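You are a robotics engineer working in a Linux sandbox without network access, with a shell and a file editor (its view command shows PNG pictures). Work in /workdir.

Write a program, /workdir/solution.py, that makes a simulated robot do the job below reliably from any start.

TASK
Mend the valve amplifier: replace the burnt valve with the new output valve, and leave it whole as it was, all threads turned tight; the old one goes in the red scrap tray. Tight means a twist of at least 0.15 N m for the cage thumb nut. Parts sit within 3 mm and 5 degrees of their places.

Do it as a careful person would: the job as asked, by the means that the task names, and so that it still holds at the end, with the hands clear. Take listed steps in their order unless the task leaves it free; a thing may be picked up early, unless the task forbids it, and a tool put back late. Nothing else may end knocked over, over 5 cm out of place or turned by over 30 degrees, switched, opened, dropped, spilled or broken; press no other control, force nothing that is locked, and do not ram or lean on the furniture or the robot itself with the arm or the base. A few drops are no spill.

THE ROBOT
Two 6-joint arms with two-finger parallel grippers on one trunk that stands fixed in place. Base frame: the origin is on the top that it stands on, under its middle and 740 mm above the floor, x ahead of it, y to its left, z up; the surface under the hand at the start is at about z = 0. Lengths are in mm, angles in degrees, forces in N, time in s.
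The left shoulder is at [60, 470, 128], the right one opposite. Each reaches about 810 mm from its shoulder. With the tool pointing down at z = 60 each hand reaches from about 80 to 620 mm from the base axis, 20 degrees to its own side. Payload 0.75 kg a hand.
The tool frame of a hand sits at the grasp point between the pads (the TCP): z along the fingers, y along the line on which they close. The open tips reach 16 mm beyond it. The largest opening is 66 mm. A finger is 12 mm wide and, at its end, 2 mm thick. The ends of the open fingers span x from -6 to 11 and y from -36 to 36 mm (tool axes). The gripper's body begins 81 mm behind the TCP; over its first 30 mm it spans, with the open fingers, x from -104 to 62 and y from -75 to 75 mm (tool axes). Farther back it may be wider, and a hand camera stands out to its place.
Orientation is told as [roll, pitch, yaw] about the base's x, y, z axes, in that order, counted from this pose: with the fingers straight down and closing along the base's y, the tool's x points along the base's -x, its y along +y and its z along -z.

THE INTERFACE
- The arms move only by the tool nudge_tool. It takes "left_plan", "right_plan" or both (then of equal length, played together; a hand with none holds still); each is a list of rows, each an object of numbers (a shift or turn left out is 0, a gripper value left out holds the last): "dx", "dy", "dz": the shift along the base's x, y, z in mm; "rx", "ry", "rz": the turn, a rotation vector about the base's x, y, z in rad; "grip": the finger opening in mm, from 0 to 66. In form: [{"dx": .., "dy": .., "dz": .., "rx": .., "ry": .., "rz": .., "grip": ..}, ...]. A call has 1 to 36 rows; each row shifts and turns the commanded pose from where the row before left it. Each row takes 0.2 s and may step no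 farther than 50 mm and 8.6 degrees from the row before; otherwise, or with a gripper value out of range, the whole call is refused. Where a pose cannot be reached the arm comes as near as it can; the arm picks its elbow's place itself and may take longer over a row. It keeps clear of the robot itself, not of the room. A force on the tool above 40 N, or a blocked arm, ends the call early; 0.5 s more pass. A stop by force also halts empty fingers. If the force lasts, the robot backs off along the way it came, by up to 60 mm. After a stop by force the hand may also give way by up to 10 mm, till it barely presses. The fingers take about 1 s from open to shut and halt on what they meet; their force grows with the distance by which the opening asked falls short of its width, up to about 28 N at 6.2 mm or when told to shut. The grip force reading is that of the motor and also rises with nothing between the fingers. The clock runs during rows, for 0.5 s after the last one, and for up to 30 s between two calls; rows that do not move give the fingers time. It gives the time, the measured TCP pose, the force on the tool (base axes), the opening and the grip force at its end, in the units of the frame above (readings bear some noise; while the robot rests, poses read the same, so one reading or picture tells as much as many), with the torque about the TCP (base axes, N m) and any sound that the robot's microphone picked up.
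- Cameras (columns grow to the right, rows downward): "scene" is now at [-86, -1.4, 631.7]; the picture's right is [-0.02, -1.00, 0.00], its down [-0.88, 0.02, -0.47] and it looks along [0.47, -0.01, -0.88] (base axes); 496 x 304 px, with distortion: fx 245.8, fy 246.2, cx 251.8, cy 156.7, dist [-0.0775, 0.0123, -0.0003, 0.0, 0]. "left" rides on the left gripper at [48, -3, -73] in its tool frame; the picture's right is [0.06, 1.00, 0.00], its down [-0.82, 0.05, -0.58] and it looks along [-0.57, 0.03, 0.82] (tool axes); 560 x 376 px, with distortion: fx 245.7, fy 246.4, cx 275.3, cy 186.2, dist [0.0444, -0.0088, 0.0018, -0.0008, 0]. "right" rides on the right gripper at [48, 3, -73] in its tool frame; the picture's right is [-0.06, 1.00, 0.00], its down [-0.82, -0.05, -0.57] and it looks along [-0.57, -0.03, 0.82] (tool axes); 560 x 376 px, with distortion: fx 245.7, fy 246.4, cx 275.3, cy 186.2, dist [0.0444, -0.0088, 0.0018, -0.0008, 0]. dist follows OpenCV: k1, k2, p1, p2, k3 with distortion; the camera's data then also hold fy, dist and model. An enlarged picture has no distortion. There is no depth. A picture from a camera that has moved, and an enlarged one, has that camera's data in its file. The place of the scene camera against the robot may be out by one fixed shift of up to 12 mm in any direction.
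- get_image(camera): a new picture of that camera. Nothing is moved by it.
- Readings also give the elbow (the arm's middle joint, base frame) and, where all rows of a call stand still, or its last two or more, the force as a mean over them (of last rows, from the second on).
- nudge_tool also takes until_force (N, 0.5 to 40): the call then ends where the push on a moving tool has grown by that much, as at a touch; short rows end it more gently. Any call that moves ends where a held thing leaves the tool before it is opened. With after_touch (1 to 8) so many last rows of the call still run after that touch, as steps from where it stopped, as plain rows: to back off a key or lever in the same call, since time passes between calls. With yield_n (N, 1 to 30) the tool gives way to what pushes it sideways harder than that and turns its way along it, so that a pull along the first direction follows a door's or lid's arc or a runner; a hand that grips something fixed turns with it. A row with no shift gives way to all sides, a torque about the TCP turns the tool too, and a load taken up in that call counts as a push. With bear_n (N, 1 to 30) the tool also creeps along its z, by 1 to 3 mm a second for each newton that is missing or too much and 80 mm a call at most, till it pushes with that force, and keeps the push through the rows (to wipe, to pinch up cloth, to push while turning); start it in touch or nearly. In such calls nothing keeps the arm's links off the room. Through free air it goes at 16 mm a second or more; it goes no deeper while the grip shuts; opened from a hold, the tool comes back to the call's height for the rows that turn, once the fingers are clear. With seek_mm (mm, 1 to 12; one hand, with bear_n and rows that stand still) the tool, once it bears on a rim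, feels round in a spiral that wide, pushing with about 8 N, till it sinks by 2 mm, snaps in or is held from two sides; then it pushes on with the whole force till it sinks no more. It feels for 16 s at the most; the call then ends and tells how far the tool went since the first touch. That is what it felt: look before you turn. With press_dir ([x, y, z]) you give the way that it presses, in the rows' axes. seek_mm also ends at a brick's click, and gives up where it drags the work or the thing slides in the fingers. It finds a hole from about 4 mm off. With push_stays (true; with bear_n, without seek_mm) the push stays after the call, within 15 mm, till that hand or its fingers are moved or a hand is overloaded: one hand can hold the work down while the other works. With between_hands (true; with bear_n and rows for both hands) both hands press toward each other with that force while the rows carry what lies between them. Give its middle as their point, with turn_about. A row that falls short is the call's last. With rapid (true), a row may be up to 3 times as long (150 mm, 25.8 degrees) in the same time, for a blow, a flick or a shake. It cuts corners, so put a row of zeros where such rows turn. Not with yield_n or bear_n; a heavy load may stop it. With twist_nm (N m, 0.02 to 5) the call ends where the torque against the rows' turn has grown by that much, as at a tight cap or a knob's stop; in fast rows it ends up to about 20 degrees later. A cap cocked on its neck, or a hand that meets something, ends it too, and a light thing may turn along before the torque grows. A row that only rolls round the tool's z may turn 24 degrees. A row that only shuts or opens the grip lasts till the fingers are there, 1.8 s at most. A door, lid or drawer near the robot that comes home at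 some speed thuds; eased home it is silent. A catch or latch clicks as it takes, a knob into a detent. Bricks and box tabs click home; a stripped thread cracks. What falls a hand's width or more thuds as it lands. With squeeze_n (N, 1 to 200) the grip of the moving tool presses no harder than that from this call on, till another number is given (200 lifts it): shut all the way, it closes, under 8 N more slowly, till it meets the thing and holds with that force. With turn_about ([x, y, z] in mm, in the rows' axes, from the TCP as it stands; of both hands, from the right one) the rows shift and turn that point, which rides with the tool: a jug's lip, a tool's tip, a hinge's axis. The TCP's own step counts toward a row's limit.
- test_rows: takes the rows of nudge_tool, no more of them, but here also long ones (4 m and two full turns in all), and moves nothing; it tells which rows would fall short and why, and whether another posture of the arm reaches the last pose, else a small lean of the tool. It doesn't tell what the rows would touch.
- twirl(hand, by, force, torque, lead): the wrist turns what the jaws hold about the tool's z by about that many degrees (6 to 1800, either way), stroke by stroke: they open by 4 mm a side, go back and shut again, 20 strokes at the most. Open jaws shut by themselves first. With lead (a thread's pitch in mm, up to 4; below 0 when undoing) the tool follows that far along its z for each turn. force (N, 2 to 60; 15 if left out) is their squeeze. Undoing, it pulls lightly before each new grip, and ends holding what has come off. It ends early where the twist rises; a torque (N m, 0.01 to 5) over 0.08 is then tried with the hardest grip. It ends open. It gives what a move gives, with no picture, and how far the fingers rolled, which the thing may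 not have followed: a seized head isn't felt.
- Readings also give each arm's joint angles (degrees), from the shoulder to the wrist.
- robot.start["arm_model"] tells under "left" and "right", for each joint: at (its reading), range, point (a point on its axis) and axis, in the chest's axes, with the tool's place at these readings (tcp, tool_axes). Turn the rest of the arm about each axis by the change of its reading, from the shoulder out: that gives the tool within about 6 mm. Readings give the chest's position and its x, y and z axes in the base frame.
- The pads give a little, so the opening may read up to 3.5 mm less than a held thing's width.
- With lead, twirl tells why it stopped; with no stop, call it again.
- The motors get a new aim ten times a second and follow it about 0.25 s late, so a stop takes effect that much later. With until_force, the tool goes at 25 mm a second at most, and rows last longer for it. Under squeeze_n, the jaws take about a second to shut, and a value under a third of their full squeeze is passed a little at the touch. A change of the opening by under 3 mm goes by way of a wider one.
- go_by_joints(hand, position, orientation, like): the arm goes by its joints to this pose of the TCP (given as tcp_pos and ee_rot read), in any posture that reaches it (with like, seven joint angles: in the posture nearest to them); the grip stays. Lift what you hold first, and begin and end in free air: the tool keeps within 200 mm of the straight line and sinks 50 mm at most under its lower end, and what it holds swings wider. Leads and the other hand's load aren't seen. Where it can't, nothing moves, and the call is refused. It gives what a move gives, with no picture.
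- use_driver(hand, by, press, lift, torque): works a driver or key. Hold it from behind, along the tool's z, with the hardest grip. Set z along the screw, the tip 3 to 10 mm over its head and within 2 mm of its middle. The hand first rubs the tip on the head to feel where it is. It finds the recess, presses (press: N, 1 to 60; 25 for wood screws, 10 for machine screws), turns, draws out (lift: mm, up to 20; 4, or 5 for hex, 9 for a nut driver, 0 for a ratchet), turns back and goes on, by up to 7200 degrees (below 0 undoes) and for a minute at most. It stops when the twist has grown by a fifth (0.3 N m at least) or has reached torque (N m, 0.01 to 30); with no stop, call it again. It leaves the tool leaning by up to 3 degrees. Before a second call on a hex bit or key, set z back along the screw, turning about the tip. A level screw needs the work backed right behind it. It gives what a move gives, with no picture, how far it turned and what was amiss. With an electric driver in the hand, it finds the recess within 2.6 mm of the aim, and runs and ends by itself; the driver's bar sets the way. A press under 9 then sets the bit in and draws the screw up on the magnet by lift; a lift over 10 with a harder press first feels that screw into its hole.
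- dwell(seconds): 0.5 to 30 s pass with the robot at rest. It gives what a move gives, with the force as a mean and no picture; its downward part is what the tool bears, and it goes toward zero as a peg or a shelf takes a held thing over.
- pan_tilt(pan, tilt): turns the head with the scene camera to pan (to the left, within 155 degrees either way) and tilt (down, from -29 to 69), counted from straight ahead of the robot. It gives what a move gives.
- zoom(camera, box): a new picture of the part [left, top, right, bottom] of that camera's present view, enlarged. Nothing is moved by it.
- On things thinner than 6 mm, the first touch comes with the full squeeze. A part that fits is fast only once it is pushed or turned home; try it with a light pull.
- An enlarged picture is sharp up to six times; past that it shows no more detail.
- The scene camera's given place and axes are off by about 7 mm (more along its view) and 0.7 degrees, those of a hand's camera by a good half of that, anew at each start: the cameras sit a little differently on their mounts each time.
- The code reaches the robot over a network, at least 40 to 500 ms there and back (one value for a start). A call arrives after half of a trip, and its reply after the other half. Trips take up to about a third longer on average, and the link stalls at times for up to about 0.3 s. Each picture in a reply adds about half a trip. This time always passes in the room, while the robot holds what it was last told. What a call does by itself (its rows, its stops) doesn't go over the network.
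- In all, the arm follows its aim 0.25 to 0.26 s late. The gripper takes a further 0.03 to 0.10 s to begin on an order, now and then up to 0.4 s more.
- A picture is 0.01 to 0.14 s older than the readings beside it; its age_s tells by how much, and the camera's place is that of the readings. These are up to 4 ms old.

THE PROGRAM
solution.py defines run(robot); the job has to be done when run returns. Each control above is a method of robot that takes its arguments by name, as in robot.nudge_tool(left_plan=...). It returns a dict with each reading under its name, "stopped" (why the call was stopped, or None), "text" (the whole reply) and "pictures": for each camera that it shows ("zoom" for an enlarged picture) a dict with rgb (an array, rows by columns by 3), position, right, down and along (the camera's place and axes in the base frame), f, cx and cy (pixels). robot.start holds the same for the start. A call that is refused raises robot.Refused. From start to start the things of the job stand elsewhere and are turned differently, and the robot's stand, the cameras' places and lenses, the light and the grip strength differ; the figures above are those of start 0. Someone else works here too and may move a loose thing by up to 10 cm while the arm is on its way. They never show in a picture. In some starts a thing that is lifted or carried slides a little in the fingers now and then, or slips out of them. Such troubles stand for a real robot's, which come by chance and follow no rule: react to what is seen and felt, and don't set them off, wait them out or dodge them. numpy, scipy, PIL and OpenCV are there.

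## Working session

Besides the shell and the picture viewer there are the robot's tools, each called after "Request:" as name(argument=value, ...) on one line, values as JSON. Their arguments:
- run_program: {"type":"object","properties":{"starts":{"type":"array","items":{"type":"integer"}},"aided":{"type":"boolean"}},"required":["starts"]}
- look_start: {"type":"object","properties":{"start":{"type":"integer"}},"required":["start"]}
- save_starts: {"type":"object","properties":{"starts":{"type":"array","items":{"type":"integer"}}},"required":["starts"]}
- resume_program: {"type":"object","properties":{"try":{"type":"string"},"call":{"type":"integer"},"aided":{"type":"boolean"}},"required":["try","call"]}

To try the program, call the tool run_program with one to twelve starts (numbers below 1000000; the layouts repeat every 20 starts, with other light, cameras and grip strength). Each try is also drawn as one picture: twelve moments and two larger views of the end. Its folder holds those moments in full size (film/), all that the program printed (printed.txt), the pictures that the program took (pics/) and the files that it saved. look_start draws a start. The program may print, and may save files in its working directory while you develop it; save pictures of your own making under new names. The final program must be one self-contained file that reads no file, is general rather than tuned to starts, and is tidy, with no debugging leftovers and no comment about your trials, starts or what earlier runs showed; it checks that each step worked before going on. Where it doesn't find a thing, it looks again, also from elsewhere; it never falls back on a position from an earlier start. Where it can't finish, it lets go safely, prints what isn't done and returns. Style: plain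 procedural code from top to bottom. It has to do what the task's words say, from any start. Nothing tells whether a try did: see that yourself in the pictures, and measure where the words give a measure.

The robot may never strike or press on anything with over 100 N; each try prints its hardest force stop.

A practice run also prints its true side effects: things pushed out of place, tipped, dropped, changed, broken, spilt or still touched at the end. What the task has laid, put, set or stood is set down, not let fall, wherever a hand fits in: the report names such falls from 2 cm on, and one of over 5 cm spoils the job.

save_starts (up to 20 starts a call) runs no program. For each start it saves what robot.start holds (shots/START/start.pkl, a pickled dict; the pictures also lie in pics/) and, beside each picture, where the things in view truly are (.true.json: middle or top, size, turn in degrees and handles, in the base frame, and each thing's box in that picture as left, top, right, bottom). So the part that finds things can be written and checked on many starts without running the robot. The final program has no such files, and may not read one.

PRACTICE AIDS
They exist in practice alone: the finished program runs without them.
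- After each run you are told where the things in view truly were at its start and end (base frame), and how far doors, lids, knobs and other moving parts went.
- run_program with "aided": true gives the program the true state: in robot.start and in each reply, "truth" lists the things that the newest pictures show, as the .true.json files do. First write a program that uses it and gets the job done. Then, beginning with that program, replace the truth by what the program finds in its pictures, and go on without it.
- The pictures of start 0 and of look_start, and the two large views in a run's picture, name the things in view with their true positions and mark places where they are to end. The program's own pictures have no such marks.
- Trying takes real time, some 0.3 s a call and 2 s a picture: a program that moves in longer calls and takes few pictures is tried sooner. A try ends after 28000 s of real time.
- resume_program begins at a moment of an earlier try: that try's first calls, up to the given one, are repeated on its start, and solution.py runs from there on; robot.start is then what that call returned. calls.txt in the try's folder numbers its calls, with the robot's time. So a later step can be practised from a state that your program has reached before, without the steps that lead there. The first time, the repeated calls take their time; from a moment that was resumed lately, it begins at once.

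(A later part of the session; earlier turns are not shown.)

Request:
run_program(starts=[304,305,308,311,314,315,316,317,318,300,302,309])

```text
start 304: the program ran to its end; ended at 719 s after 356 calls; force stops 0; side effects: none; picture: runs/033_start304/film.png
truly, at the start (base frame, mm): valve cage middle [202.0, 100.0, 104.0], turned -90.0 degrees; output valve middle [202.0, 154.0, 100.0], turned -90.0 degrees; output valve middle [60.0, 93.0, 43.0], turned -83.0 degrees; rectifier valve middle [202.0, 46.0, 100.0], turned -90.0 degrees; cage thumb nut middle [202.0, 222.0, 68.0], turned -90.0 degrees; cage thumb nut middle [202.0, -22.0, 68.0], turned -90.0 degrees; burnt valve middle [202.0, 100.0, 100.0], turned -90.0 degrees; red scrap tray top [295.0, -175.0, 4.0], turned -90.0 degrees; amplifier chassis middle [243.0, 100.0, 62.0], turned -90.0 degrees; leaflet middle [520.0, 64.0, 133.0], turned -82.0 degrees; valve holder middle [185.0, -220.0, 10.0], turned 0.0 degrees; scrap tray middle [295.0, -175.0, 17.0], turned -90.0 degrees
truly, at the end (base frame, mm): valve cage middle [203.0, 100.0, 104.0], turned -90.0 degrees; output valve middle [202.0, 154.0, 100.0], turned -90.0 degrees; output valve middle [202.0, 100.0, 100.0], turned -90.0 degrees; rectifier valve middle [202.0, 46.0, 100.0], turned -90.0 degrees; cage thumb nut middle [202.0, 222.0, 73.0], turned -64.0 degrees; cage thumb nut middle [88.0, 7.0, 10.0], turned -38.0 degrees; burnt valve middle [294.0, -180.0, 19.0], turned -11.0 degrees; red scrap tray top [295.0, -175.0, 4.0], turned -90.0 degrees; valve holder middle [185.0, -220.0, 10.0], turned 0.0 degrees; scrap tray middle [295.0, -175.0, 17.0], turned -90.0 degrees; amplifier chassis middle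 [243.0, 100.0, 62.0], turned -90.0 degrees; leaflet middle [520.0, 64.0, 133.0], turned -82.0 degrees
putting the thumb nuts on: the right nut is not where it was
putting the thumb nuts on: the right nut is out of reach
putting the thumb nuts on: the right nut is out of reach
putting the thumb nuts on: the right nut is out of reach
putting the thumb nuts on: the right nut is out of reach
putting the thumb nuts on: the right nut is out of reach
putting the thumb nuts on: the right nut is out of reach
Not done: putting the thumb nuts on, tightening the thumb nuts, the last check.

start 305: the program ran to its end; ended at 821 s after 402 calls; force stops 0; side effects: none; picture: runs/033_start305/film.png
truly, at the start (base frame, mm): valve cage middle [252.0, 50.0, 104.0], turned -90.0 degrees; output valve middle [252.0, 104.0, 100.0], turned -90.0 degrees; output valve middle [92.0, -113.0, 43.0], turned 174.0 degrees; rectifier valve middle [252.0, -4.0, 100.0], turned -90.0 degrees; cage thumb nut middle [252.0, 172.0, 68.0], turned -90.0 degrees; cage thumb nut middle [252.0, -72.0, 68.0], turned -90.0 degrees; burnt valve middle [252.0, 50.0, 100.0], turned -90.0 degrees; red scrap tray top [345.0, -225.0, 4.0], turned -90.0 degrees; amplifier chassis middle [293.0, 50.0, 62.0], turned -90.0 degrees; scrap tray middle [345.0, -225.0, 17.0], turned -90.0 degrees; valve holder middle [235.0, -270.0, 10.0], turned 0.0 degrees; leaflet middle [588.0, 145.0, 133.0], turned -85.0 degrees
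truly, at the end (base frame, mm): valve cage middle [252.0, 50.0, 104.0], turned -90.0 degrees; output valve middle [252.0, 104.0, 100.0], turned -90.0 degrees; output valve middle [252.0, 50.0, 100.0], turned -90.0 degrees; rectifier valve middle [252.0, -4.0, 100.0], turned -90.0 degrees; cage thumb nut middle [252.0, 172.0, 67.0], turned -5.0 degrees; cage thumb nut middle [252.0, -72.0, 67.0], turned 169.0 degrees; burnt valve middle [345.0, -224.0, 19.0], turned 170.0 degrees; red scrap tray top [345.0, -225.0, 4.0], turned -90.0 degrees; valve holder middle [235.0, -270.0, 10.0], turned 0.0 degrees; scrap tray middle [345.0, -225.0, 17.0], turned -90.0 degrees; amplifier chassis middle [293.0, 50.0, 62.0], turned -90.0 degrees; leaflet middle [588.0, 145.0, 133.0], turned -85.0 degrees
The amplifier is mended.

start 308: the program ran to its end; ended at 825 s after 363 calls; force stops 0; side effects: none; picture: runs/033_start308/film.png
truly, at the start (base frame, mm): valve cage middle [202.0, 50.0, 104.0], turned -90.0 degrees; output valve middle [202.0, 104.0, 100.0], turned -90.0 degrees; output valve middle [5.0, -183.0, 43.0], turned 43.0 degrees; rectifier valve middle [202.0, -4.0, 100.0], turned -90.0 degrees; cage thumb nut middle [202.0, 172.0, 68.0], turned -90.0 degrees; cage thumb nut middle [202.0, -72.0, 68.0], turned -90.0 degrees; burnt valve middle [202.0, 50.0, 100.0], turned -90.0 degrees; red scrap tray top [295.0, -225.0, 4.0], turned -90.0 degrees; amplifier chassis middle [243.0, 50.0, 62.0], turned -90.0 degrees; scrap tray middle [295.0, -225.0, 17.0], turned -90.0 degrees; leaflet middle [514.0, -5.0, 133.0], turned -84.0 degrees; valve holder middle [185.0, -270.0, 10.0], turned 0.0 degrees
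truly, at the end (base frame, mm): valve cage middle [203.0, 50.0, 104.0], turned -90.0 degrees; output valve middle [202.0, 104.0, 100.0], turned -90.0 degrees; output valve middle [202.0, 50.0, 100.0], turned -90.0 degrees; rectifier valve middle [202.0, -4.0, 100.0], turned -90.0 degrees; cage thumb nut middle [202.0, 172.0, 67.0], turned -71.0 degrees; cage thumb nut middle [202.0, -72.0, 67.0], turned -16.0 degrees; burnt valve middle [296.0, -230.0, 19.0], turned 11.0 degrees; red scrap tray top [295.0, -225.0, 4.0], turned -90.0 degrees; valve holder middle [185.0, -270.0, 10.0], turned 0.0 degrees; scrap tray middle [295.0, -225.0, 17.0], turned -90.0 degrees; amplifier chassis middle [243.0, 50.0, 62.0], turned -90.0 degrees; leaflet middle [514.0, -5.0, 133.0], turned -84.0 degrees
putting the thumb nuts on: the left nut is not where it was
The amplifier is mended.

start 311: the program ran to its end; ended at 1535 s after 1030 calls; force stops 0; side effects: none; picture: runs/033_start311/film.png
truly, at the start (base frame, mm): valve cage middle [252.0, 50.0, 104.0], turned -90.0 degrees; output valve middle [252.0, 104.0, 100.0], turned -90.0 degrees; output valve middle [110.0, -11.0, 43.0], turned -134.0 degrees; rectifier valve middle [252.0, -4.0, 100.0], turned -90.0 degrees; cage thumb nut middle [252.0, 172.0, 68.0], turned -90.0 degrees; cage thumb nut middle [252.0, -72.0, 68.0], turned -90.0 degrees; burnt valve middle [252.0, 50.0, 100.0], turned -90.0 degrees; red scrap tray top [345.0, -225.0, 4.0], turned -90.0 degrees; amplifier chassis middle [293.0, 50.0, 62.0], turned -90.0 degrees; scrap tray middle [345.0, -225.0, 17.0], turned -90.0 degrees; valve holder middle [235.0, -270.0, 10.0], turned 0.0 degrees; leaflet middle [583.0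, 143.0, 133.0], turned -91.0 degrees
truly, at the end (base frame, mm): valve cage middle [252.0, 50.0, 104.0], turned -90.0 degrees; output valve middle [252.0, 104.0, 100.0], turned -90.0 degrees; output valve middle [252.0, 50.0, 100.0], turned -89.0 degrees; rectifier valve middle [252.0, -4.0, 100.0], turned -90.0 degrees; cage thumb nut middle [252.0, 172.0, 67.0], turned -168.0 degrees; cage thumb nut middle [252.0, -72.0, 67.0], turned -20.0 degrees; burnt valve middle [346.0, -217.0, 19.0], turned 169.0 degrees; red scrap tray top [345.0, -225.0, 4.0], turned -90.0 degrees; valve holder middle [235.0, -270.0, 10.0], turned 0.0 degrees; scrap tray middle [345.0, -225.0, 17.0], turned -90.0 degrees; amplifier chassis middle [293.0, 50.0, 62.0], turned -90.0 degrees; leaflet middle [583.0, 143.0, 133.0], turned -91.0 degrees
undoing the thumb nuts: the left nut slipped out of the fingers
fitting the new valve: the new valve does not go into its socket
fitting the new valve: the new valve does not go into its socket
putting the thumb nuts on: the left nut slipped out of the fingers
putting the thumb nuts on: stopped in row 1 (left hand): the held thing left the tool; the commanded pose is now the measured one
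The amplifier is mended.

start 314: the program ran to its end; ended at 1029 s after 402 calls; force stops 0; side effects: none; picture: runs/033_start314/film.png
truly, at the start (base frame, mm): valve cage middle [252.0, 50.0, 104.0], turned -90.0 degrees; output valve middle [252.0, 104.0, 100.0], turned -90.0 degrees; output valve middle [43.0, -88.0, 43.0], turned 140.0 degrees; rectifier valve middle [252.0, -4.0, 100.0], turned -90.0 degrees; cage thumb nut middle [252.0, 172.0, 68.0], turned -90.0 degrees; cage thumb nut middle [252.0, -72.0, 68.0], turned -90.0 degrees; burnt valve middle [252.0, 50.0, 100.0], turned -90.0 degrees; red scrap tray top [345.0, -225.0, 4.0], turned -90.0 degrees; amplifier chassis middle [293.0, 50.0, 62.0], turned -90.0 degrees; scrap tray middle [345.0, -225.0, 17.0], turned -90.0 degrees; leaflet middle [526.0, 29.0, 133.0], turned -95.0 degrees; valve holder middle [235.0, -270.0, 10.0], turned 0.0 degrees
truly, at the end (base frame, mm): valve cage middle [252.0, 50.0, 104.0], turned -90.0 degrees; output valve middle [252.0, 104.0, 100.0], turned -90.0 degrees; output valve middle [252.0, 50.0, 100.0], turned -90.0 degrees; rectifier valve middle [252.0, -4.0, 100.0], turned -90.0 degrees; cage thumb nut middle [252.0, 172.0, 67.0], turned -72.0 degrees; cage thumb nut middle [252.0, -72.0, 67.0], turned 170.0 degrees; burnt valve middle [346.0, -227.0, 19.0], turned 170.0 degrees; red scrap tray top [345.0, -225.0, 4.0], turned -90.0 degrees; valve holder middle [235.0, -270.0, 10.0], turned 0.0 degrees; scrap tray middle [345.0, -225.0, 17.0], turned -90.0 degrees; amplifier chassis middle [293.0, 50.0, 62.0], turned -90.0 degrees; leaflet middle [526.0, 29.0, 133.0], turned -95.0 degrees
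The amplifier is mended.

start 315: the program ran to its end; ended at 787 s after 333 calls; force stops 0; side effects: none; picture: runs/033_start315/film.png
truly, at the start (base frame, mm): valve cage middle [152.0, 100.0, 104.0], turned -90.0 degrees; output valve middle [152.0, 154.0, 100.0], turned -90.0 degrees; output valve middle [63.0, 90.0, 43.0], turned -73.0 degrees; rectifier valve middle [152.0, 46.0, 100.0], turned -90.0 degrees; cage thumb nut middle [152.0, 222.0, 68.0], turned -90.0 degrees; cage thumb nut middle [152.0, -22.0, 68.0], turned -90.0 degrees; burnt valve middle [152.0, 100.0, 100.0], turned -90.0 degrees; red scrap tray top [245.0, -175.0, 4.0], turned -90.0 degrees; leaflet middle [422.0, 226.0, 133.0], turned -97.0 degrees; amplifier chassis middle [193.0, 100.0, 62.0], turned -90.0 degrees; valve holder middle [135.0, -220.0, 10.0], turned 0.0 degrees; scrap tray middle [245.0, -175.0, 17.0], turned -90.0 degrees
truly, at the end (base frame, mm): valve cage middle [152.0, 100.0, 104.0], turned -90.0 degrees; output valve middle [152.0, 154.0, 100.0], turned -90.0 degrees; output valve middle [152.0, 100.0, 100.0], turned -90.0 degrees; rectifier valve middle [152.0, 46.0, 100.0], turned -90.0 degrees; cage thumb nut middle [152.0, 222.0, 67.0], turned -139.0 degrees; cage thumb nut middle [152.0, -22.0, 67.0], turned 118.0 degrees; burnt valve middle [245.0, -177.0, 19.0], turned -168.0 degrees; red scrap tray top [245.0, -175.0, 4.0], turned -90.0 degrees; leaflet middle [422.0, 226.0, 133.0], turned -97.0 degrees; scrap tray middle [245.0, -175.0, 17.0], turned -90.0 degrees; valve holder middle [135.0, -220.0, 10.0], turned 0.0 degrees; amplifier chassis middle [193.0, 100.0, 62.0], turned -90.0 degrees
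The amplifier is mended.

start 316: the program ran to its end; ended at 996 s after 404 calls; force stops 0; side effects: none; picture: runs/033_start316/film.png
truly, at the start (base frame, mm): valve cage middle [202.0, 100.0, 104.0], turned -90.0 degrees; output valve middle [202.0, 154.0, 100.0], turned -90.0 degrees; output valve middle [85.0, 73.0, 43.0], turned 170.0 degrees; rectifier valve middle [202.0, 46.0, 100.0], turned -90.0 degrees; cage thumb nut middle [202.0, 222.0, 68.0], turned -90.0 degrees; cage thumb nut middle [202.0, -22.0, 68.0], turned -90.0 degrees; burnt valve middle [202.0, 100.0, 100.0], turned -90.0 degrees; red scrap tray top [295.0, -175.0, 4.0], turned -90.0 degrees; amplifier chassis middle [243.0, 100.0, 62.0], turned -90.0 degrees; leaflet middle [464.0, 39.0, 133.0], turned -92.0 degrees; valve holder middle [185.0, -220.0, 10.0], turned 0.0 degrees; scrap tray middle [295.0, -175.0, 17.0], turned -90.0 degrees
truly, at the end (base frame, mm): valve cage middle [202.0, 99.0, 104.0], turned -90.0 degrees; output valve middle [202.0, 154.0, 100.0], turned -90.0 degrees; output valve middle [202.0, 100.0, 100.0], turned -90.0 degrees; rectifier valve middle [202.0, 46.0, 100.0], turned -90.0 degrees; cage thumb nut middle [202.0, 222.0, 67.0], turned 102.0 degrees; cage thumb nut middle [202.0, -22.0, 67.0], turned -115.0 degrees; burnt valve middle [295.0, -169.0, 19.0], turned 169.0 degrees; red scrap tray top [295.0, -175.0, 4.0], turned -90.0 degrees; valve holder middle [185.0, -220.0, 10.0], turned 0.0 degrees; scrap tray middle [295.0, -175.0, 17.0], turned -90.0 degrees; amplifier chassis middle [243.0, 100.0, 62.0], turned -90.0 degrees; leaflet middle [464.0, 39.0, 133.0], turned -92.0 degrees
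putting the thumb nuts on: the left nut is not where it was
The amplifier is mended.

start 317: the program ran to its end; ended at 809 s after 510 calls; force stops 0; side effects: none; picture: runs/033_start317/film.png
truly, at the start (base frame, mm): valve cage middle [252.0, 50.0, 104.0], turned -90.0 degrees; output valve middle [252.0, 104.0, 100.0], turned -90.0 degrees; output valve middle [139.0, -160.0, 43.0], turned 107.0 degrees; rectifier valve middle [252.0, -4.0, 100.0], turned -90.0 degrees; cage thumb nut middle [252.0, 172.0, 68.0], turned -90.0 degrees; cage thumb nut middle [252.0, -72.0, 68.0], turned -90.0 degrees; burnt valve middle [252.0, 50.0, 100.0], turned -90.0 degrees; red scrap tray top [345.0, -225.0, 4.0], turned -90.0 degrees; amplifier chassis middle [293.0, 50.0, 62.0], turned -90.0 degrees; scrap tray middle [345.0, -225.0, 17.0], turned -90.0 degrees; valve holder middle [235.0, -270.0, 10.0], turned 0.0 degrees; leaflet middle [541.0, -75.0, 133.0], turned -86.0 degrees
truly, at the end (base frame, mm): valve cage middle [231.0, 336.0, 37.0], turned -86.0 degrees; output valve middle [252.0, 104.0, 100.0], turned -90.0 degrees; output valve middle [252.0, 50.0, 100.0], turned -90.0 degrees; rectifier valve middle [252.0, -4.0, 100.0], turned -90.0 degrees; cage thumb nut middle [229.0, 260.0, 10.0], turned -51.0 degrees; cage thumb nut middle [228.0, -138.0, 10.0], turned 144.0 degrees; burnt valve middle [345.0, -219.0, 19.0], turned 11.0 degrees; red scrap tray top [345.0, -225.0, 4.0], turned -90.0 degrees; valve holder middle [235.0, -270.0, 10.0], turned 0.0 degrees; scrap tray middle [345.0, -225.0, 17.0], turned -90.0 degrees; amplifier chassis middle [293.0, 50.0, 62.0], turned -90.0 degrees; leaflet middle [541.0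, -75.0, 133.0], turned -86.0 degrees
putting the cage back: the cage slipped out of the fingers
putting the cage back: the cage is not where it was
putting the cage back: the cage is not where it was
putting the cage back: the cage is not where it was
putting the cage back: the fingers did not get the cage
putting the cage back: the cage is not where it was
putting the cage back: the fingers did not get the cage
Not done: putting the cage back, putting the thumb nuts on, tightening the thumb nuts, the last check.

start 318: the program ran to its end; ended at 945 s after 402 calls; force stops 0; side effects: none; picture: runs/033_start318/film.png
truly, at the start (base frame, mm): valve cage middle [252.0, 100.0, 104.0], turned -90.0 degrees; output valve middle [252.0, 154.0, 100.0], turned -90.0 degrees; output valve middle [106.0, -61.0, 15.0], turned -172.0 degrees; rectifier valve middle [252.0, 46.0, 100.0], turned -90.0 degrees; cage thumb nut middle [252.0, 222.0, 68.0], turned -90.0 degrees; cage thumb nut middle [252.0, -22.0, 68.0], turned -90.0 degrees; burnt valve middle [252.0, 100.0, 100.0], turned -90.0 degrees; red scrap tray top [345.0, -175.0, 4.0], turned -90.0 degrees; amplifier chassis middle [293.0, 100.0, 62.0], turned -90.0 degrees; leaflet middle [540.0, 152.0, 133.0], turned -81.0 degrees; valve holder middle [143.0, -224.0, 10.0], turned 10.0 degrees; scrap tray middle [345.0, -175.0, 17.0], turned -90.0 degrees
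truly, at the end (base frame, mm): valve cage middle [252.0, 100.0, 104.0], turned -90.0 degrees; output valve middle [252.0, 154.0, 100.0], turned -90.0 degrees; output valve middle [252.0, 100.0, 100.0], turned -90.0 degrees; rectifier valve middle [252.0, 46.0, 100.0], turned -90.0 degrees; cage thumb nut middle [252.0, 222.0, 67.0], turned -74.0 degrees; cage thumb nut middle [252.0, -22.0, 67.0], turned 170.0 degrees; burnt valve middle [337.0, -171.0, 19.0], turned 174.0 degrees; red scrap tray top [345.0, -175.0, 4.0], turned -90.0 degrees; valve holder middle [143.0, -224.0, 10.0], turned 10.0 degrees; scrap tray middle [345.0, -175.0, 17.0], turned -90.0 degrees; amplifier chassis middle [293.0, 100.0, 62.0], turned -90.0 degrees; leaflet middle [540.0, 152.0, 133.0], turned -81.0 degrees
The amplifier is mended.

start 300: the program ran to its end; ended at 796 s after 339 calls; force stops 0; side effects: none; picture: runs/033_start300/film.png
truly, at the start (base frame, mm): valve cage middle [252.0, 50.0, 104.0], turned -90.0 degrees; output valve middle [252.0, 104.0, 100.0], turned -90.0 degrees; output valve middle [135.0, -181.0, 43.0], turned 143.0 degrees; rectifier valve middle [252.0, -4.0, 100.0], turned -90.0 degrees; cage thumb nut middle [252.0, 172.0, 68.0], turned -90.0 degrees; cage thumb nut middle [252.0, -72.0, 68.0], turned -90.0 degrees; burnt valve middle [252.0, 50.0, 100.0], turned -90.0 degrees; red scrap tray top [345.0, -225.0, 4.0], turned -90.0 degrees; amplifier chassis middle [293.0, 50.0, 62.0], turned -90.0 degrees; scrap tray middle [345.0, -225.0, 17.0], turned -90.0 degrees; valve holder middle [235.0, -270.0, 10.0], turned 0.0 degrees; leaflet middle [595.0, 81.0, 133.0], turned -95.0 degrees
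truly, at the end (base frame, mm): valve cage middle [252.0, 50.0, 104.0], turned -90.0 degrees; output valve middle [252.0, 104.0, 100.0], turned -90.0 degrees; output valve middle [252.0, 50.0, 100.0], turned -89.0 degrees; rectifier valve middle [252.0, -4.0, 100.0], turned -90.0 degrees; cage thumb nut middle [252.0, 172.0, 67.0], turned -61.0 degrees; cage thumb nut middle [252.0, -72.0, 67.0], turned -47.0 degrees; burnt valve middle [347.0, -223.0, 20.0], turned 37.0 degrees; red scrap tray top [345.0, -225.0, 4.0], turned -90.0 degrees; valve holder middle [235.0, -270.0, 10.0], turned 0.0 degrees; scrap tray middle [345.0, -225.0, 17.0], turned -90.0 degrees; amplifier chassis middle [293.0, 50.0, 62.0], turned -90.0 degrees; leaflet middle [595.0, 81.0, 133.0], turned -95.0 degrees
The amplifier is mended.

start 302: the program ran to its end; ended at 895 s after 356 calls; force stops 0; side effects: none; picture: runs/033_start302/film.png
truly, at the start (base frame, mm): valve cage middle [202.0, 100.0, 104.0], turned -90.0 degrees; output valve middle [202.0, 154.0, 100.0], turned -90.0 degrees; output valve middle [42.0, 138.0, 43.0], turned 111.0 degrees; rectifier valve middle [202.0, 46.0, 100.0], turned -90.0 degrees; cage thumb nut middle [202.0, 222.0, 68.0], turned -90.0 degrees; cage thumb nut middle [202.0, -22.0, 68.0], turned -90.0 degrees; burnt valve middle [202.0, 100.0, 100.0], turned -90.0 degrees; red scrap tray top [295.0, -175.0, 4.0], turned -90.0 degrees; amplifier chassis middle [243.0, 100.0, 62.0], turned -90.0 degrees; leaflet middle [524.0, 91.0, 133.0], turned -86.0 degrees; valve holder middle [185.0, -220.0, 10.0], turned 0.0 degrees; scrap tray middle [295.0, -175.0, 17.0], turned -90.0 degrees
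truly, at the end (base frame, mm): valve cage middle [202.0, 100.0, 104.0], turned -90.0 degrees; output valve middle [202.0, 154.0, 100.0], turned -90.0 degrees; output valve middle [202.0, 100.0, 100.0], turned -90.0 degrees; rectifier valve middle [202.0, 46.0, 100.0], turned -90.0 degrees; cage thumb nut middle [202.0, 222.0, 67.0], turned 44.0 degrees; cage thumb nut middle [202.0, -22.0, 67.0], turned -116.0 degrees; burnt valve middle [295.0, -171.0, 19.0], turned 170.0 degrees; red scrap tray top [295.0, -175.0, 4.0], turned -90.0 degrees; valve holder middle [185.0, -220.0, 10.0], turned 0.0 degrees; scrap tray middle [295.0, -175.0, 17.0], turned -90.0 degrees; amplifier chassis middle [243.0, 100.0, 62.0], turned -90.0 degrees; leaflet middle [524.0, 91.0, 133.0], turned -86.0 degrees
The amplifier is mended.

start 309: the program ran to its end; ended at 741 s after 336 calls; force stops 0; side effects: none; picture: runs/033_start309/film.png
truly, at the start (base frame, mm): valve cage middle [152.0, 50.0, 104.0], turned -90.0 degrees; output valve middle [152.0, 104.0, 100.0], turned -90.0 degrees; output valve middle [41.0, 115.0, 43.0], turned 72.0 degrees; rectifier valve middle [152.0, -4.0, 100.0], turned -90.0 degrees; cage thumb nut middle [152.0, 172.0, 68.0], turned -90.0 degrees; cage thumb nut middle [152.0, -72.0, 68.0], turned -90.0 degrees; burnt valve middle [152.0, 50.0, 100.0], turned -90.0 degrees; red scrap tray top [245.0, -225.0, 4.0], turned -90.0 degrees; leaflet middle [430.0, 23.0, 133.0], turned -86.0 degrees; amplifier chassis middle [193.0, 50.0, 62.0], turned -90.0 degrees; scrap tray middle [245.0, -225.0, 17.0], turned -90.0 degrees; valve holder middle [135.0, -270.0, 10.0], turned 0.0 degrees
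truly, at the end (base frame, mm): valve cage middle [152.0, 50.0, 104.0], turned -90.0 degrees; output valve middle [152.0, 104.0, 100.0], turned -90.0 degrees; output valve middle [152.0, 50.0, 100.0], turned -90.0 degrees; rectifier valve middle [152.0, -4.0, 100.0], turned -90.0 degrees; cage thumb nut middle [152.0, 172.0, 67.0], turned 86.0 degrees; cage thumb nut middle [152.0, -72.0, 67.0], turned -64.0 degrees; burnt valve middle [245.0, -228.0, 19.0], turned -169.0 degrees; red scrap tray top [245.0, -225.0, 4.0], turned -90.0 degrees; scrap tray middle [245.0, -225.0, 17.0], turned -90.0 degrees; valve holder middle [135.0, -270.0, 10.0], turned 0.0 degrees; amplifier chassis middle [193.0, 50.0, 62.0], turned -90.0 degrees; leaflet middle [430.0, 23.0, 133.0], turned -86.0 degrees
The amplifier is mended.
```

```bash
cd /workdir; grep -n -A22 "STEP putting the cage" runs/033_start317/dbg.txt | cut -c1-210 | tail -18; grep -A14 -m1 "TROUBLE" runs/033_start317/dbg.txt | cut -c1-230
```

```text
191-[217] cage at [ 56.99 340.91   0.  ] score 0.70 n 306 x [ 1.89 -1.44 -0.13] [-0.05  0.1  -0.2 ]
192-[218] burnt valve at [  91.78 -269.1     4.  ] score 0.73 n 164 x [-1.22  1.1  -0.22] [0.07 0.02 0.47]
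193-[218] survey {'tray': '[  92.27 -275.2    -0.34] tilt [ 0.21 -0.03] yaw 0.2', 'left nut': '[-22.61 212.52   0.05] tilt [-0.03  0.03] yaw 0.0', 'right nut': '[ -25.11 -188.78   -0.  ] tilt [0.02 0.03] yaw -0
194-[218] take cage left [ 57.28 329.94  93.37] tilt [-0.05  0.1 ] yaw -90.2
195-[218] travel left 0 [[57.0, 330.0, 150.0]] ends [152.55  38.96] 14
196-[220] bearing left score 0.68 n 188 x [-0.17  0.06 -0.08] [0.01 0.05 0.01]
197-[220] sight cage score 0.81 n 161 x [-0.39 10.23  0.26] [-0.2   0.17  0.11]
198-[222] settled left 2 0.87 [-0.06 -0.8   0.3  -0.11  0.06  0.11]
199-[223] bearing left score 0.64 n 155 x [ 0.07 -0.02  0.07] [-0.    0.01  0.05]
200-[223] sight cage score 0.83 n 175 x [0.36 0.05 0.28] [ 0.04 -0.19 -0.06]
201-[226] settled left 3 0.11 [-0.    0.09  0.28 -0.18 -0.03  0.1 ]
202-[227] settled left 0 1.13 [ 0.61 -0.92  0.6  -0.03 -0.13 -0.02]
203-[228] shut left t 479.60 [ 56.63 341.56  93.01] tilt [-0.07  0.12] yaw -90.1 F [-0.8, 0.2, 2.9] T [0.24, -0.03, -0.09] gap 53.40 gf 30.10 q6 -70.20
204-[229] pull left t 481.10 [ 57.76 341.07  99.4 ] tilt [-0.24 -0.29] yaw -90.0 F [1.3, 0.0, -6.3] T [0.07, 0.03, -0.08] gap 53.40 gf 31.40 q6 -70.10
205-[231] hold cage score 0.76 n 160 x [ 0.14 -0.03 -0.17] [ 0.18 -0.38  0.05]
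206-[231] travel left 16 [[24.0, 238.0, 252.0], [0.0, 1.0, 252.0]] ends [16.11 26.3 ] 14
207-[232]    >> nudge_tool stopped in row 13 (left hand): the held thing left the tool; the commanded pose is now the measured one | STOPPED stopped in row 13 (left hand): the held thing left the tool; the comm
208-[232] TROUBLE putting the cage back the cage slipped out of the fingers 
[232] TROUBLE putting the cage back the cage slipped out of the fingers 
[235] travel left 0 [[9.0, 295.0, 260.0]] ends [137.15 163.89] 14
[239] amp score 0.84 n 439 x [ 0.55 -0.6  -0.39] [ 0.01 -0.07 -0.15]
[239] amp moved by [ 0.42  0.04 -0.  ] -0.00
[241] tray at [  91.85 -275.29    0.  ] score 0.71 n 160 x [-0.4   2.05 -0.4 ] [ 0.23 -0.08  0.12]
[242] left nut at [-23.03 212.49   0.  ] score 0.57 n 86 x [-0.2   0.25  0.04] [ 0.01  0.02 -0.  ]
[243] right nut at [ -25.53 -188.82    0.  ] score 0.60 n 84 x [ 0.19 -0.27  0.03] [ 0.03  0.03 -0.  ]
[244] burnt valve at [  91.35 -269.13    4.  ] score 0.75 n 164 x [-0.94  0.96 -0.23] [0.08 0.01 0.42]
[245] cage at [-44. 280.   0.] score 0.45 n 292 x [-0.92 -0.2  -0.1 ] [-0.02 -0.11 -0.05]
[246] cage at [228. 564.   0.] score 0.25 n 290 x [2.06 2.24 0.48] [ 0.14 -0.38 -0.25]
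[247] cage at [-328.  388.    0.] score 0.17 n 242 x [ 0.5  -1.22 -0.06] [0.01 0.01 1.07]
[248] cage at [  68. -192.    0.] score 0.32 n 254 x [-0.86  1.03 -0.07] [0.05 0.06 0.02]
[249] cage at [  88. -296.    4.] score 0.28 n 253 x [1.44 0.8  0.1 ] [ 0.01  0.11 -1.05]
[250] cage at [-312. -456.    0.] score 0.12 n 309 x [-0.37  0.03  0.01] [-0.02  0.01  2.94]
[251] cage at [ 0.  0. 56.] score 0.31 n 245 x [-0.12  0.55 -0.01] [-0.04  0.    0.12]
```

View /workdir/runs/033_start317/film.png

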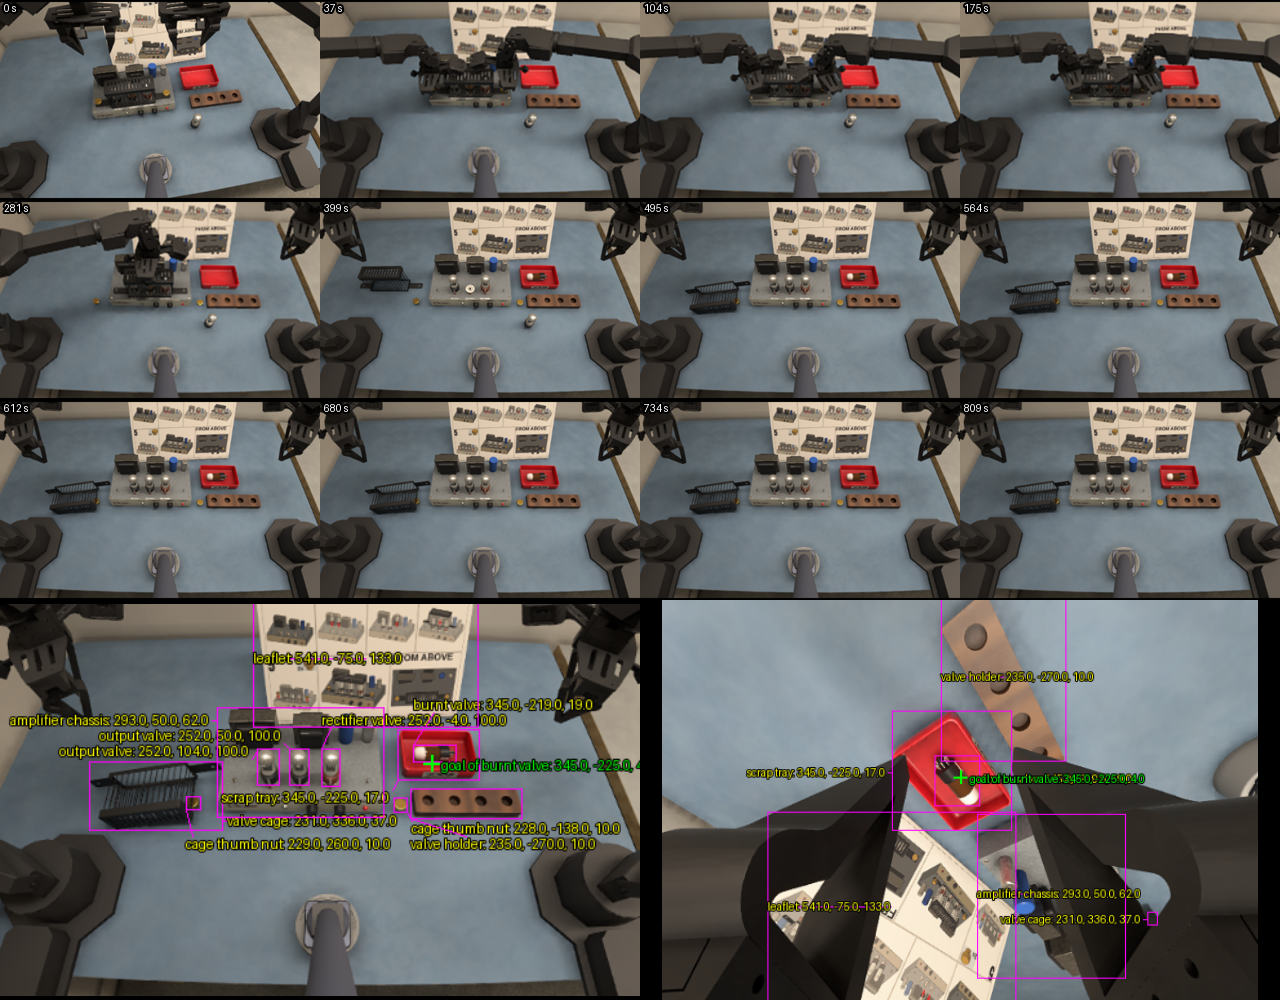

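```bash
cd /workdir; grep -A12 -m1 "TROUBLE" runs/033_start304/dbg.txt | cut -c1-170; grep -n "right nut at" runs/033_start304/dbg.txt | head -2 | cut -c1-100; echo; sed -n '/STEP fitting/,/STEP putting the cage/p' runs/033_start311/dbg.txt | grep -E "stripe|in hand|valve \[|take|touched|TROUB|above|hold|heard" | cut -c1-150 | head -75
```

```text
[274] TROUBLE putting the thumb nuts on the right nut is not where it was 
[276] travel right 0 [[72.0, -431.0, 260.0]] ends [ 36.27 197.04] 14
[280] amp score 0.79 n 649 x [-1.16 -1.06  0.65] [-0.18  0.07 -0.12]
[280] amp moved by [-0.14  0.08  0.  ] 0.09
[282] tray at [  91.83 -275.53    0.  ] score 0.83 n 160 x [-0.36  2.07  0.46] [-0.15 -0.31 -0.07]
[283] right nut at [ -89.1  -187.68    0.  ] score 0.00 n 70 x [0. 0. 0.] [0. 0. 0.]
[284] right nut at [-112.  -92.    0.] score 0.56 n 71 x [-0.07  0.23 -0.03] [0.01 0.02 0.  ]
[285] burnt valve at [  90.72 -280.85    4.  ] score 0.80 n 177 x [-0.71  0.82 -0.28] [ 0.03  0.02 -0.5 ]
[285] survey {'tray': '[  92.36 -275.73    0.46] tilt [-0.15 -0.31] yaw -0.1', 'right nut': '[-114.39  -92.92   -0.08] tilt [0.01 0.03] yaw -0.0', 'burnt valve': '[  91.6
[287] tray at [  92.27 -275.69    0.  ] score 0.79 n 160 x [-0.86  2.14  0.38] [-0.13 -0.27 -0.04]
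[288] right nut at [-114.39  -92.93    0.  ] score 0.56 n 71 x [-0.09 -0.2  -0.04] [0.01 0.02 0.  ]
[289] burnt valve at [  91.22 -281.13    4.  ] score 0.82 n 177 x [-1.24  1.07 -0.28] [ 0.06  0.01 -0.4 ]
[289] survey {'tray': '[  92.29 -275.82    0.38] tilt [-0.13 -0.27] yaw -0.0', 'right nut': '[-114.36  -93.02   -0.04] tilt [0.01 0.02] yaw -0.0', 'burnt valve': '[  91.4
82:[86] right nut at [ -87.13 -188.      0.  ] score 0.58 n 71 x [ 0.04  0.09 -0.03] [0.01 0.02 0.  
110:[114] right nut at [ -88.81 -187.8     0.  ] score 0.58 n 71 x [-0.26 -0.05 -0.03] [0.01 0.02 0.

[178] stripe 316 1.75 102.74 143
[178] valve [-142.35  -60.86   -0.03] tilt [ 0.01 -0.07] yaw -44.3 []
[178] take new valve left [-141.38  -61.93   73.97] tilt [ 0.01 -0.07] yaw -44.3
[196] hold new valve score 0.66 n 172 x [0.11 0.07 0.03] [-0.25 -0.16  0.  ]
[198] hold new valve score 0.61 n 172 x [ 0.14 -0.14  0.33] [ 0.44 -0.01 -0.  ]
[200] stripe 354 1.81 140.41 112
[200] in hand [0.   0.04 6.31]
[201] hold new valve score 0.62 n 173 x [ 0.03 -0.01 -0.04] [ 0.07 -0.   -0.  ]
[208] hold new valve score 0.57 n 173 x [-0.1   0.05  0.13] [-0.08 -0.1   0.  ]
[215] hold new valve score 0.59 n 173 x [ 0.03  0.   -0.04] [ 0.13  0.04 -0.  ]
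[223] touched left 6 [ -1.7    3.5  -14.41   1.08   0.49  -0.13] [0.3, -1.4, 7.7]
[226] hold new valve score 0.59 n 173 x [-0.    0.    0.02] [-0.04  0.05 -0.  ]
[228] stripe 359 1.85 147.80 112
[228] in hand [0.  0.  0.1]
[229] hold new valve score 0.58 n 173 x [ 0.01 -0.01 -0.01] [ 0.01 -0.    0.  ]
[236] hold new valve score 0.58 n 173 x [-0.02  0.    0.01] [ 0.02 -0.06  0.  ]
[243] hold new valve score 0.57 n 173 x [ 0.01  0.01 -0.03] [-0.03 -0.04  0.  ]
[251] touched left 6 [ -2.     3.46 -14.33   1.03   0.59   0.08] [1.6, -4.5, 11.5]
[254] hold new valve score 0.60 n 173 x [-0.01 -0.    0.02] [ 0.06  0.1  -0.  ]
[256] stripe 359 1.84 146.18 112
[256] in hand [0.   0.   0.29]
[257] hold new valve score 0.59 n 173 x [ 0.   -0.    0.01] [ 0.05  0.01 -0.  ]
[264] hold new valve score 0.56 n 173 x [-0.04  0.03  0.06] [-0.1  -0.11  0.  ]
[270] hold new valve score 0.57 n 173 x [-0.01 -0.01  0.02] [-0.08 -0.01 -0.  ]
[278] touched left 6 [ -1.36   3.37 -14.28   0.93   0.35   0.15] [0.9, -3.2, 7.6]
[281] hold new valve score 0.59 n 173 x [ 0.05 -0.   -0.11] [ 0.14  0.07 -0.  ]
[283] stripe 0 1.84 141.42 112
[283] in hand [-0.    0.    0.07]
[284] hold new valve score 0.59 n 173 x [0.   0.   0.01] [ 0.04  0.02 -0.  ]
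[291] hold new valve score 0.61 n 171 x [ 0.04 -0.03 -0.03] [ 0.11  0.02 -0.  ]
[298] hold new valve score 0.61 n 171 x [ 0.01 -0.   -0.02] [-0.01 -0.    0.  ]
[306] touched left 6 [ -1.18   3.92 -14.62   1.15   0.45   0.02] [0.2, -0.2, 6.9]
[309] hold new valve score 0.59 n 172 x [-0.05  0.04  0.06] [-0.05 -0.04  0.  ]
[311] stripe 359 1.84 146.21 111
[311] in hand [-0.    0.    0.22]
[312] hold new valve score 0.59 n 172 x [-0.01  0.01  0.01] [ 0.02  0.02 -0.  ]
[319] hold new valve score 0.56 n 172 x [ 0.01  0.   -0.02] [-0.09 -0.04  0.  ]
[326] hold new valve score 0.57 n 172 x [-0.04  0.01  0.07] [-0.12 -0.03 -0.  ]
[333] touched left 11 [ -1.1    2.74 -17.31   0.76   0.26  -0.14] [0.7, -2.2, 3.3]
[336] hold new valve score 0.58 n 172 x [ 0.02 -0.01 -0.03] [ 0.04  0.02 -0.  ]
[338] stripe 0 1.85 151.64 111
[338] in hand [ 0.   -0.   -0.33]
[339] hold new valve score 0.59 n 173 x [ 0.01  0.   -0.01] [ 0.05  0.01 -0.  ]
[346] hold new valve score 0.59 n 173 x [-0.04 -0.    0.1 ] [-0.01 -0.03  0.  ]
[353] hold new valve score 0.58 n 173 x [-0.01  0.    0.01] [-0.03  0.01 -0.  ]
[360] touched left 11 [ -1.56   2.95 -16.05   0.8    0.36   0.03] [1.3, -2.7, 2.5]
[363] hold new valve score 0.60 n 172 x [ 0.07 -0.01 -0.14] [ 0.15  0.06 -0.  ]
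[365] stripe 359 1.85 153.83 111
[365] in hand [-0.    0.    0.47]
[366] hold new valve score 0.60 n 171 x [ 0.01 -0.   -0.01] [ 0.08  0.02 -0.  ]
[373] hold new valve score 0.62 n 171 x [ 0.03 -0.02 -0.06] [-0.03 -0.05  0.  ]
[380] hold new valve score 0.62 n 171 x [ 0.04 -0.03 -0.07] [0.03 0.02 0.  ]
[387] touched left 11 [ -0.95   2.45 -16.84   0.79   0.37  -0.14] [1.1, -1.8, 3.4]
[390] hold new valve score 0.58 n 172 x [-0.1   0.04  0.18] [-0.01  0.01 -0.  ]
[392] stripe 359 1.86 139.33 112
[392] in hand [-0.    0.    0.45]
[393] hold new valve score 0.59 n 171 x [ 0.  0. -0.] [0.05 0.   0.  ]
[400] hold new valve score 0.59 n 171 x [ 0.02 -0.01 -0.03] [0.04 0.02 0.  ]
[407] hold new valve score 0.59 n 171 x [-0.02  0.01  0.03] [0.02 0.01 0.  ]
[415] touched left 6 [ -1.52   3.3  -14.45   1.     0.46   0.14] [0.7, -2.0, 7.6]
[419] hold new valve score 0.60 n 172 x [-0.02  0.    0.13] [-0.15 -0.07 -0.  ]
[420] touched left -2 [ 0.02  1.52 -3.37  0.48  0.03 -0.08] [0.1, -1.5, 2.5]
[423] TROUBLE fitting the new valve the new valve does not go into its socket 
[445] stripe 6 2.25 122.38 144
[445] valve [-119.89    3.46   -0.06] tilt [ 0.15 -0.09] yaw 6.6 []
[445] take new valve left [-118.51    3.43   73.94] tilt [ 0.15 -0.09] yaw 6.6
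[457] hold new valve score 0.63 n 171 x [ 0.12 -0.03 -0.34] [-0.41 -0.26  0.  ]
[459] hold new valve score 0.61 n 171 x [ 0.05 -0.01 -0.11] [-0.09 -0.02  0.  ]
[461] stripe 359 1.82 137.38 111
[461] in hand [-0.    0.01  0.78]
[462] hold new valve score 0.61 n 171 x [-0.   -0.01  0.  ] [-0.    0.01 -0.  ]
[469] hold new valve score 0.60 n 171 x [ 0.02  0.   -0.  ] [ 0.1   0.02 -0.  ]
[476] hold new valve score 0.58 n 171 x [-0.03  0.01  0.04] [-0.08 -0.03  0.  ]
[484] touched left 6 [ -0.9    3.4  -14.33   1.18   0.29  -0.19] [-0.3, -1.0, 5.9]
[487] hold new valve score 0.61 n 171 x [ 0.01 -0.01 -0.01] [0.11 0.   0.  ]
```

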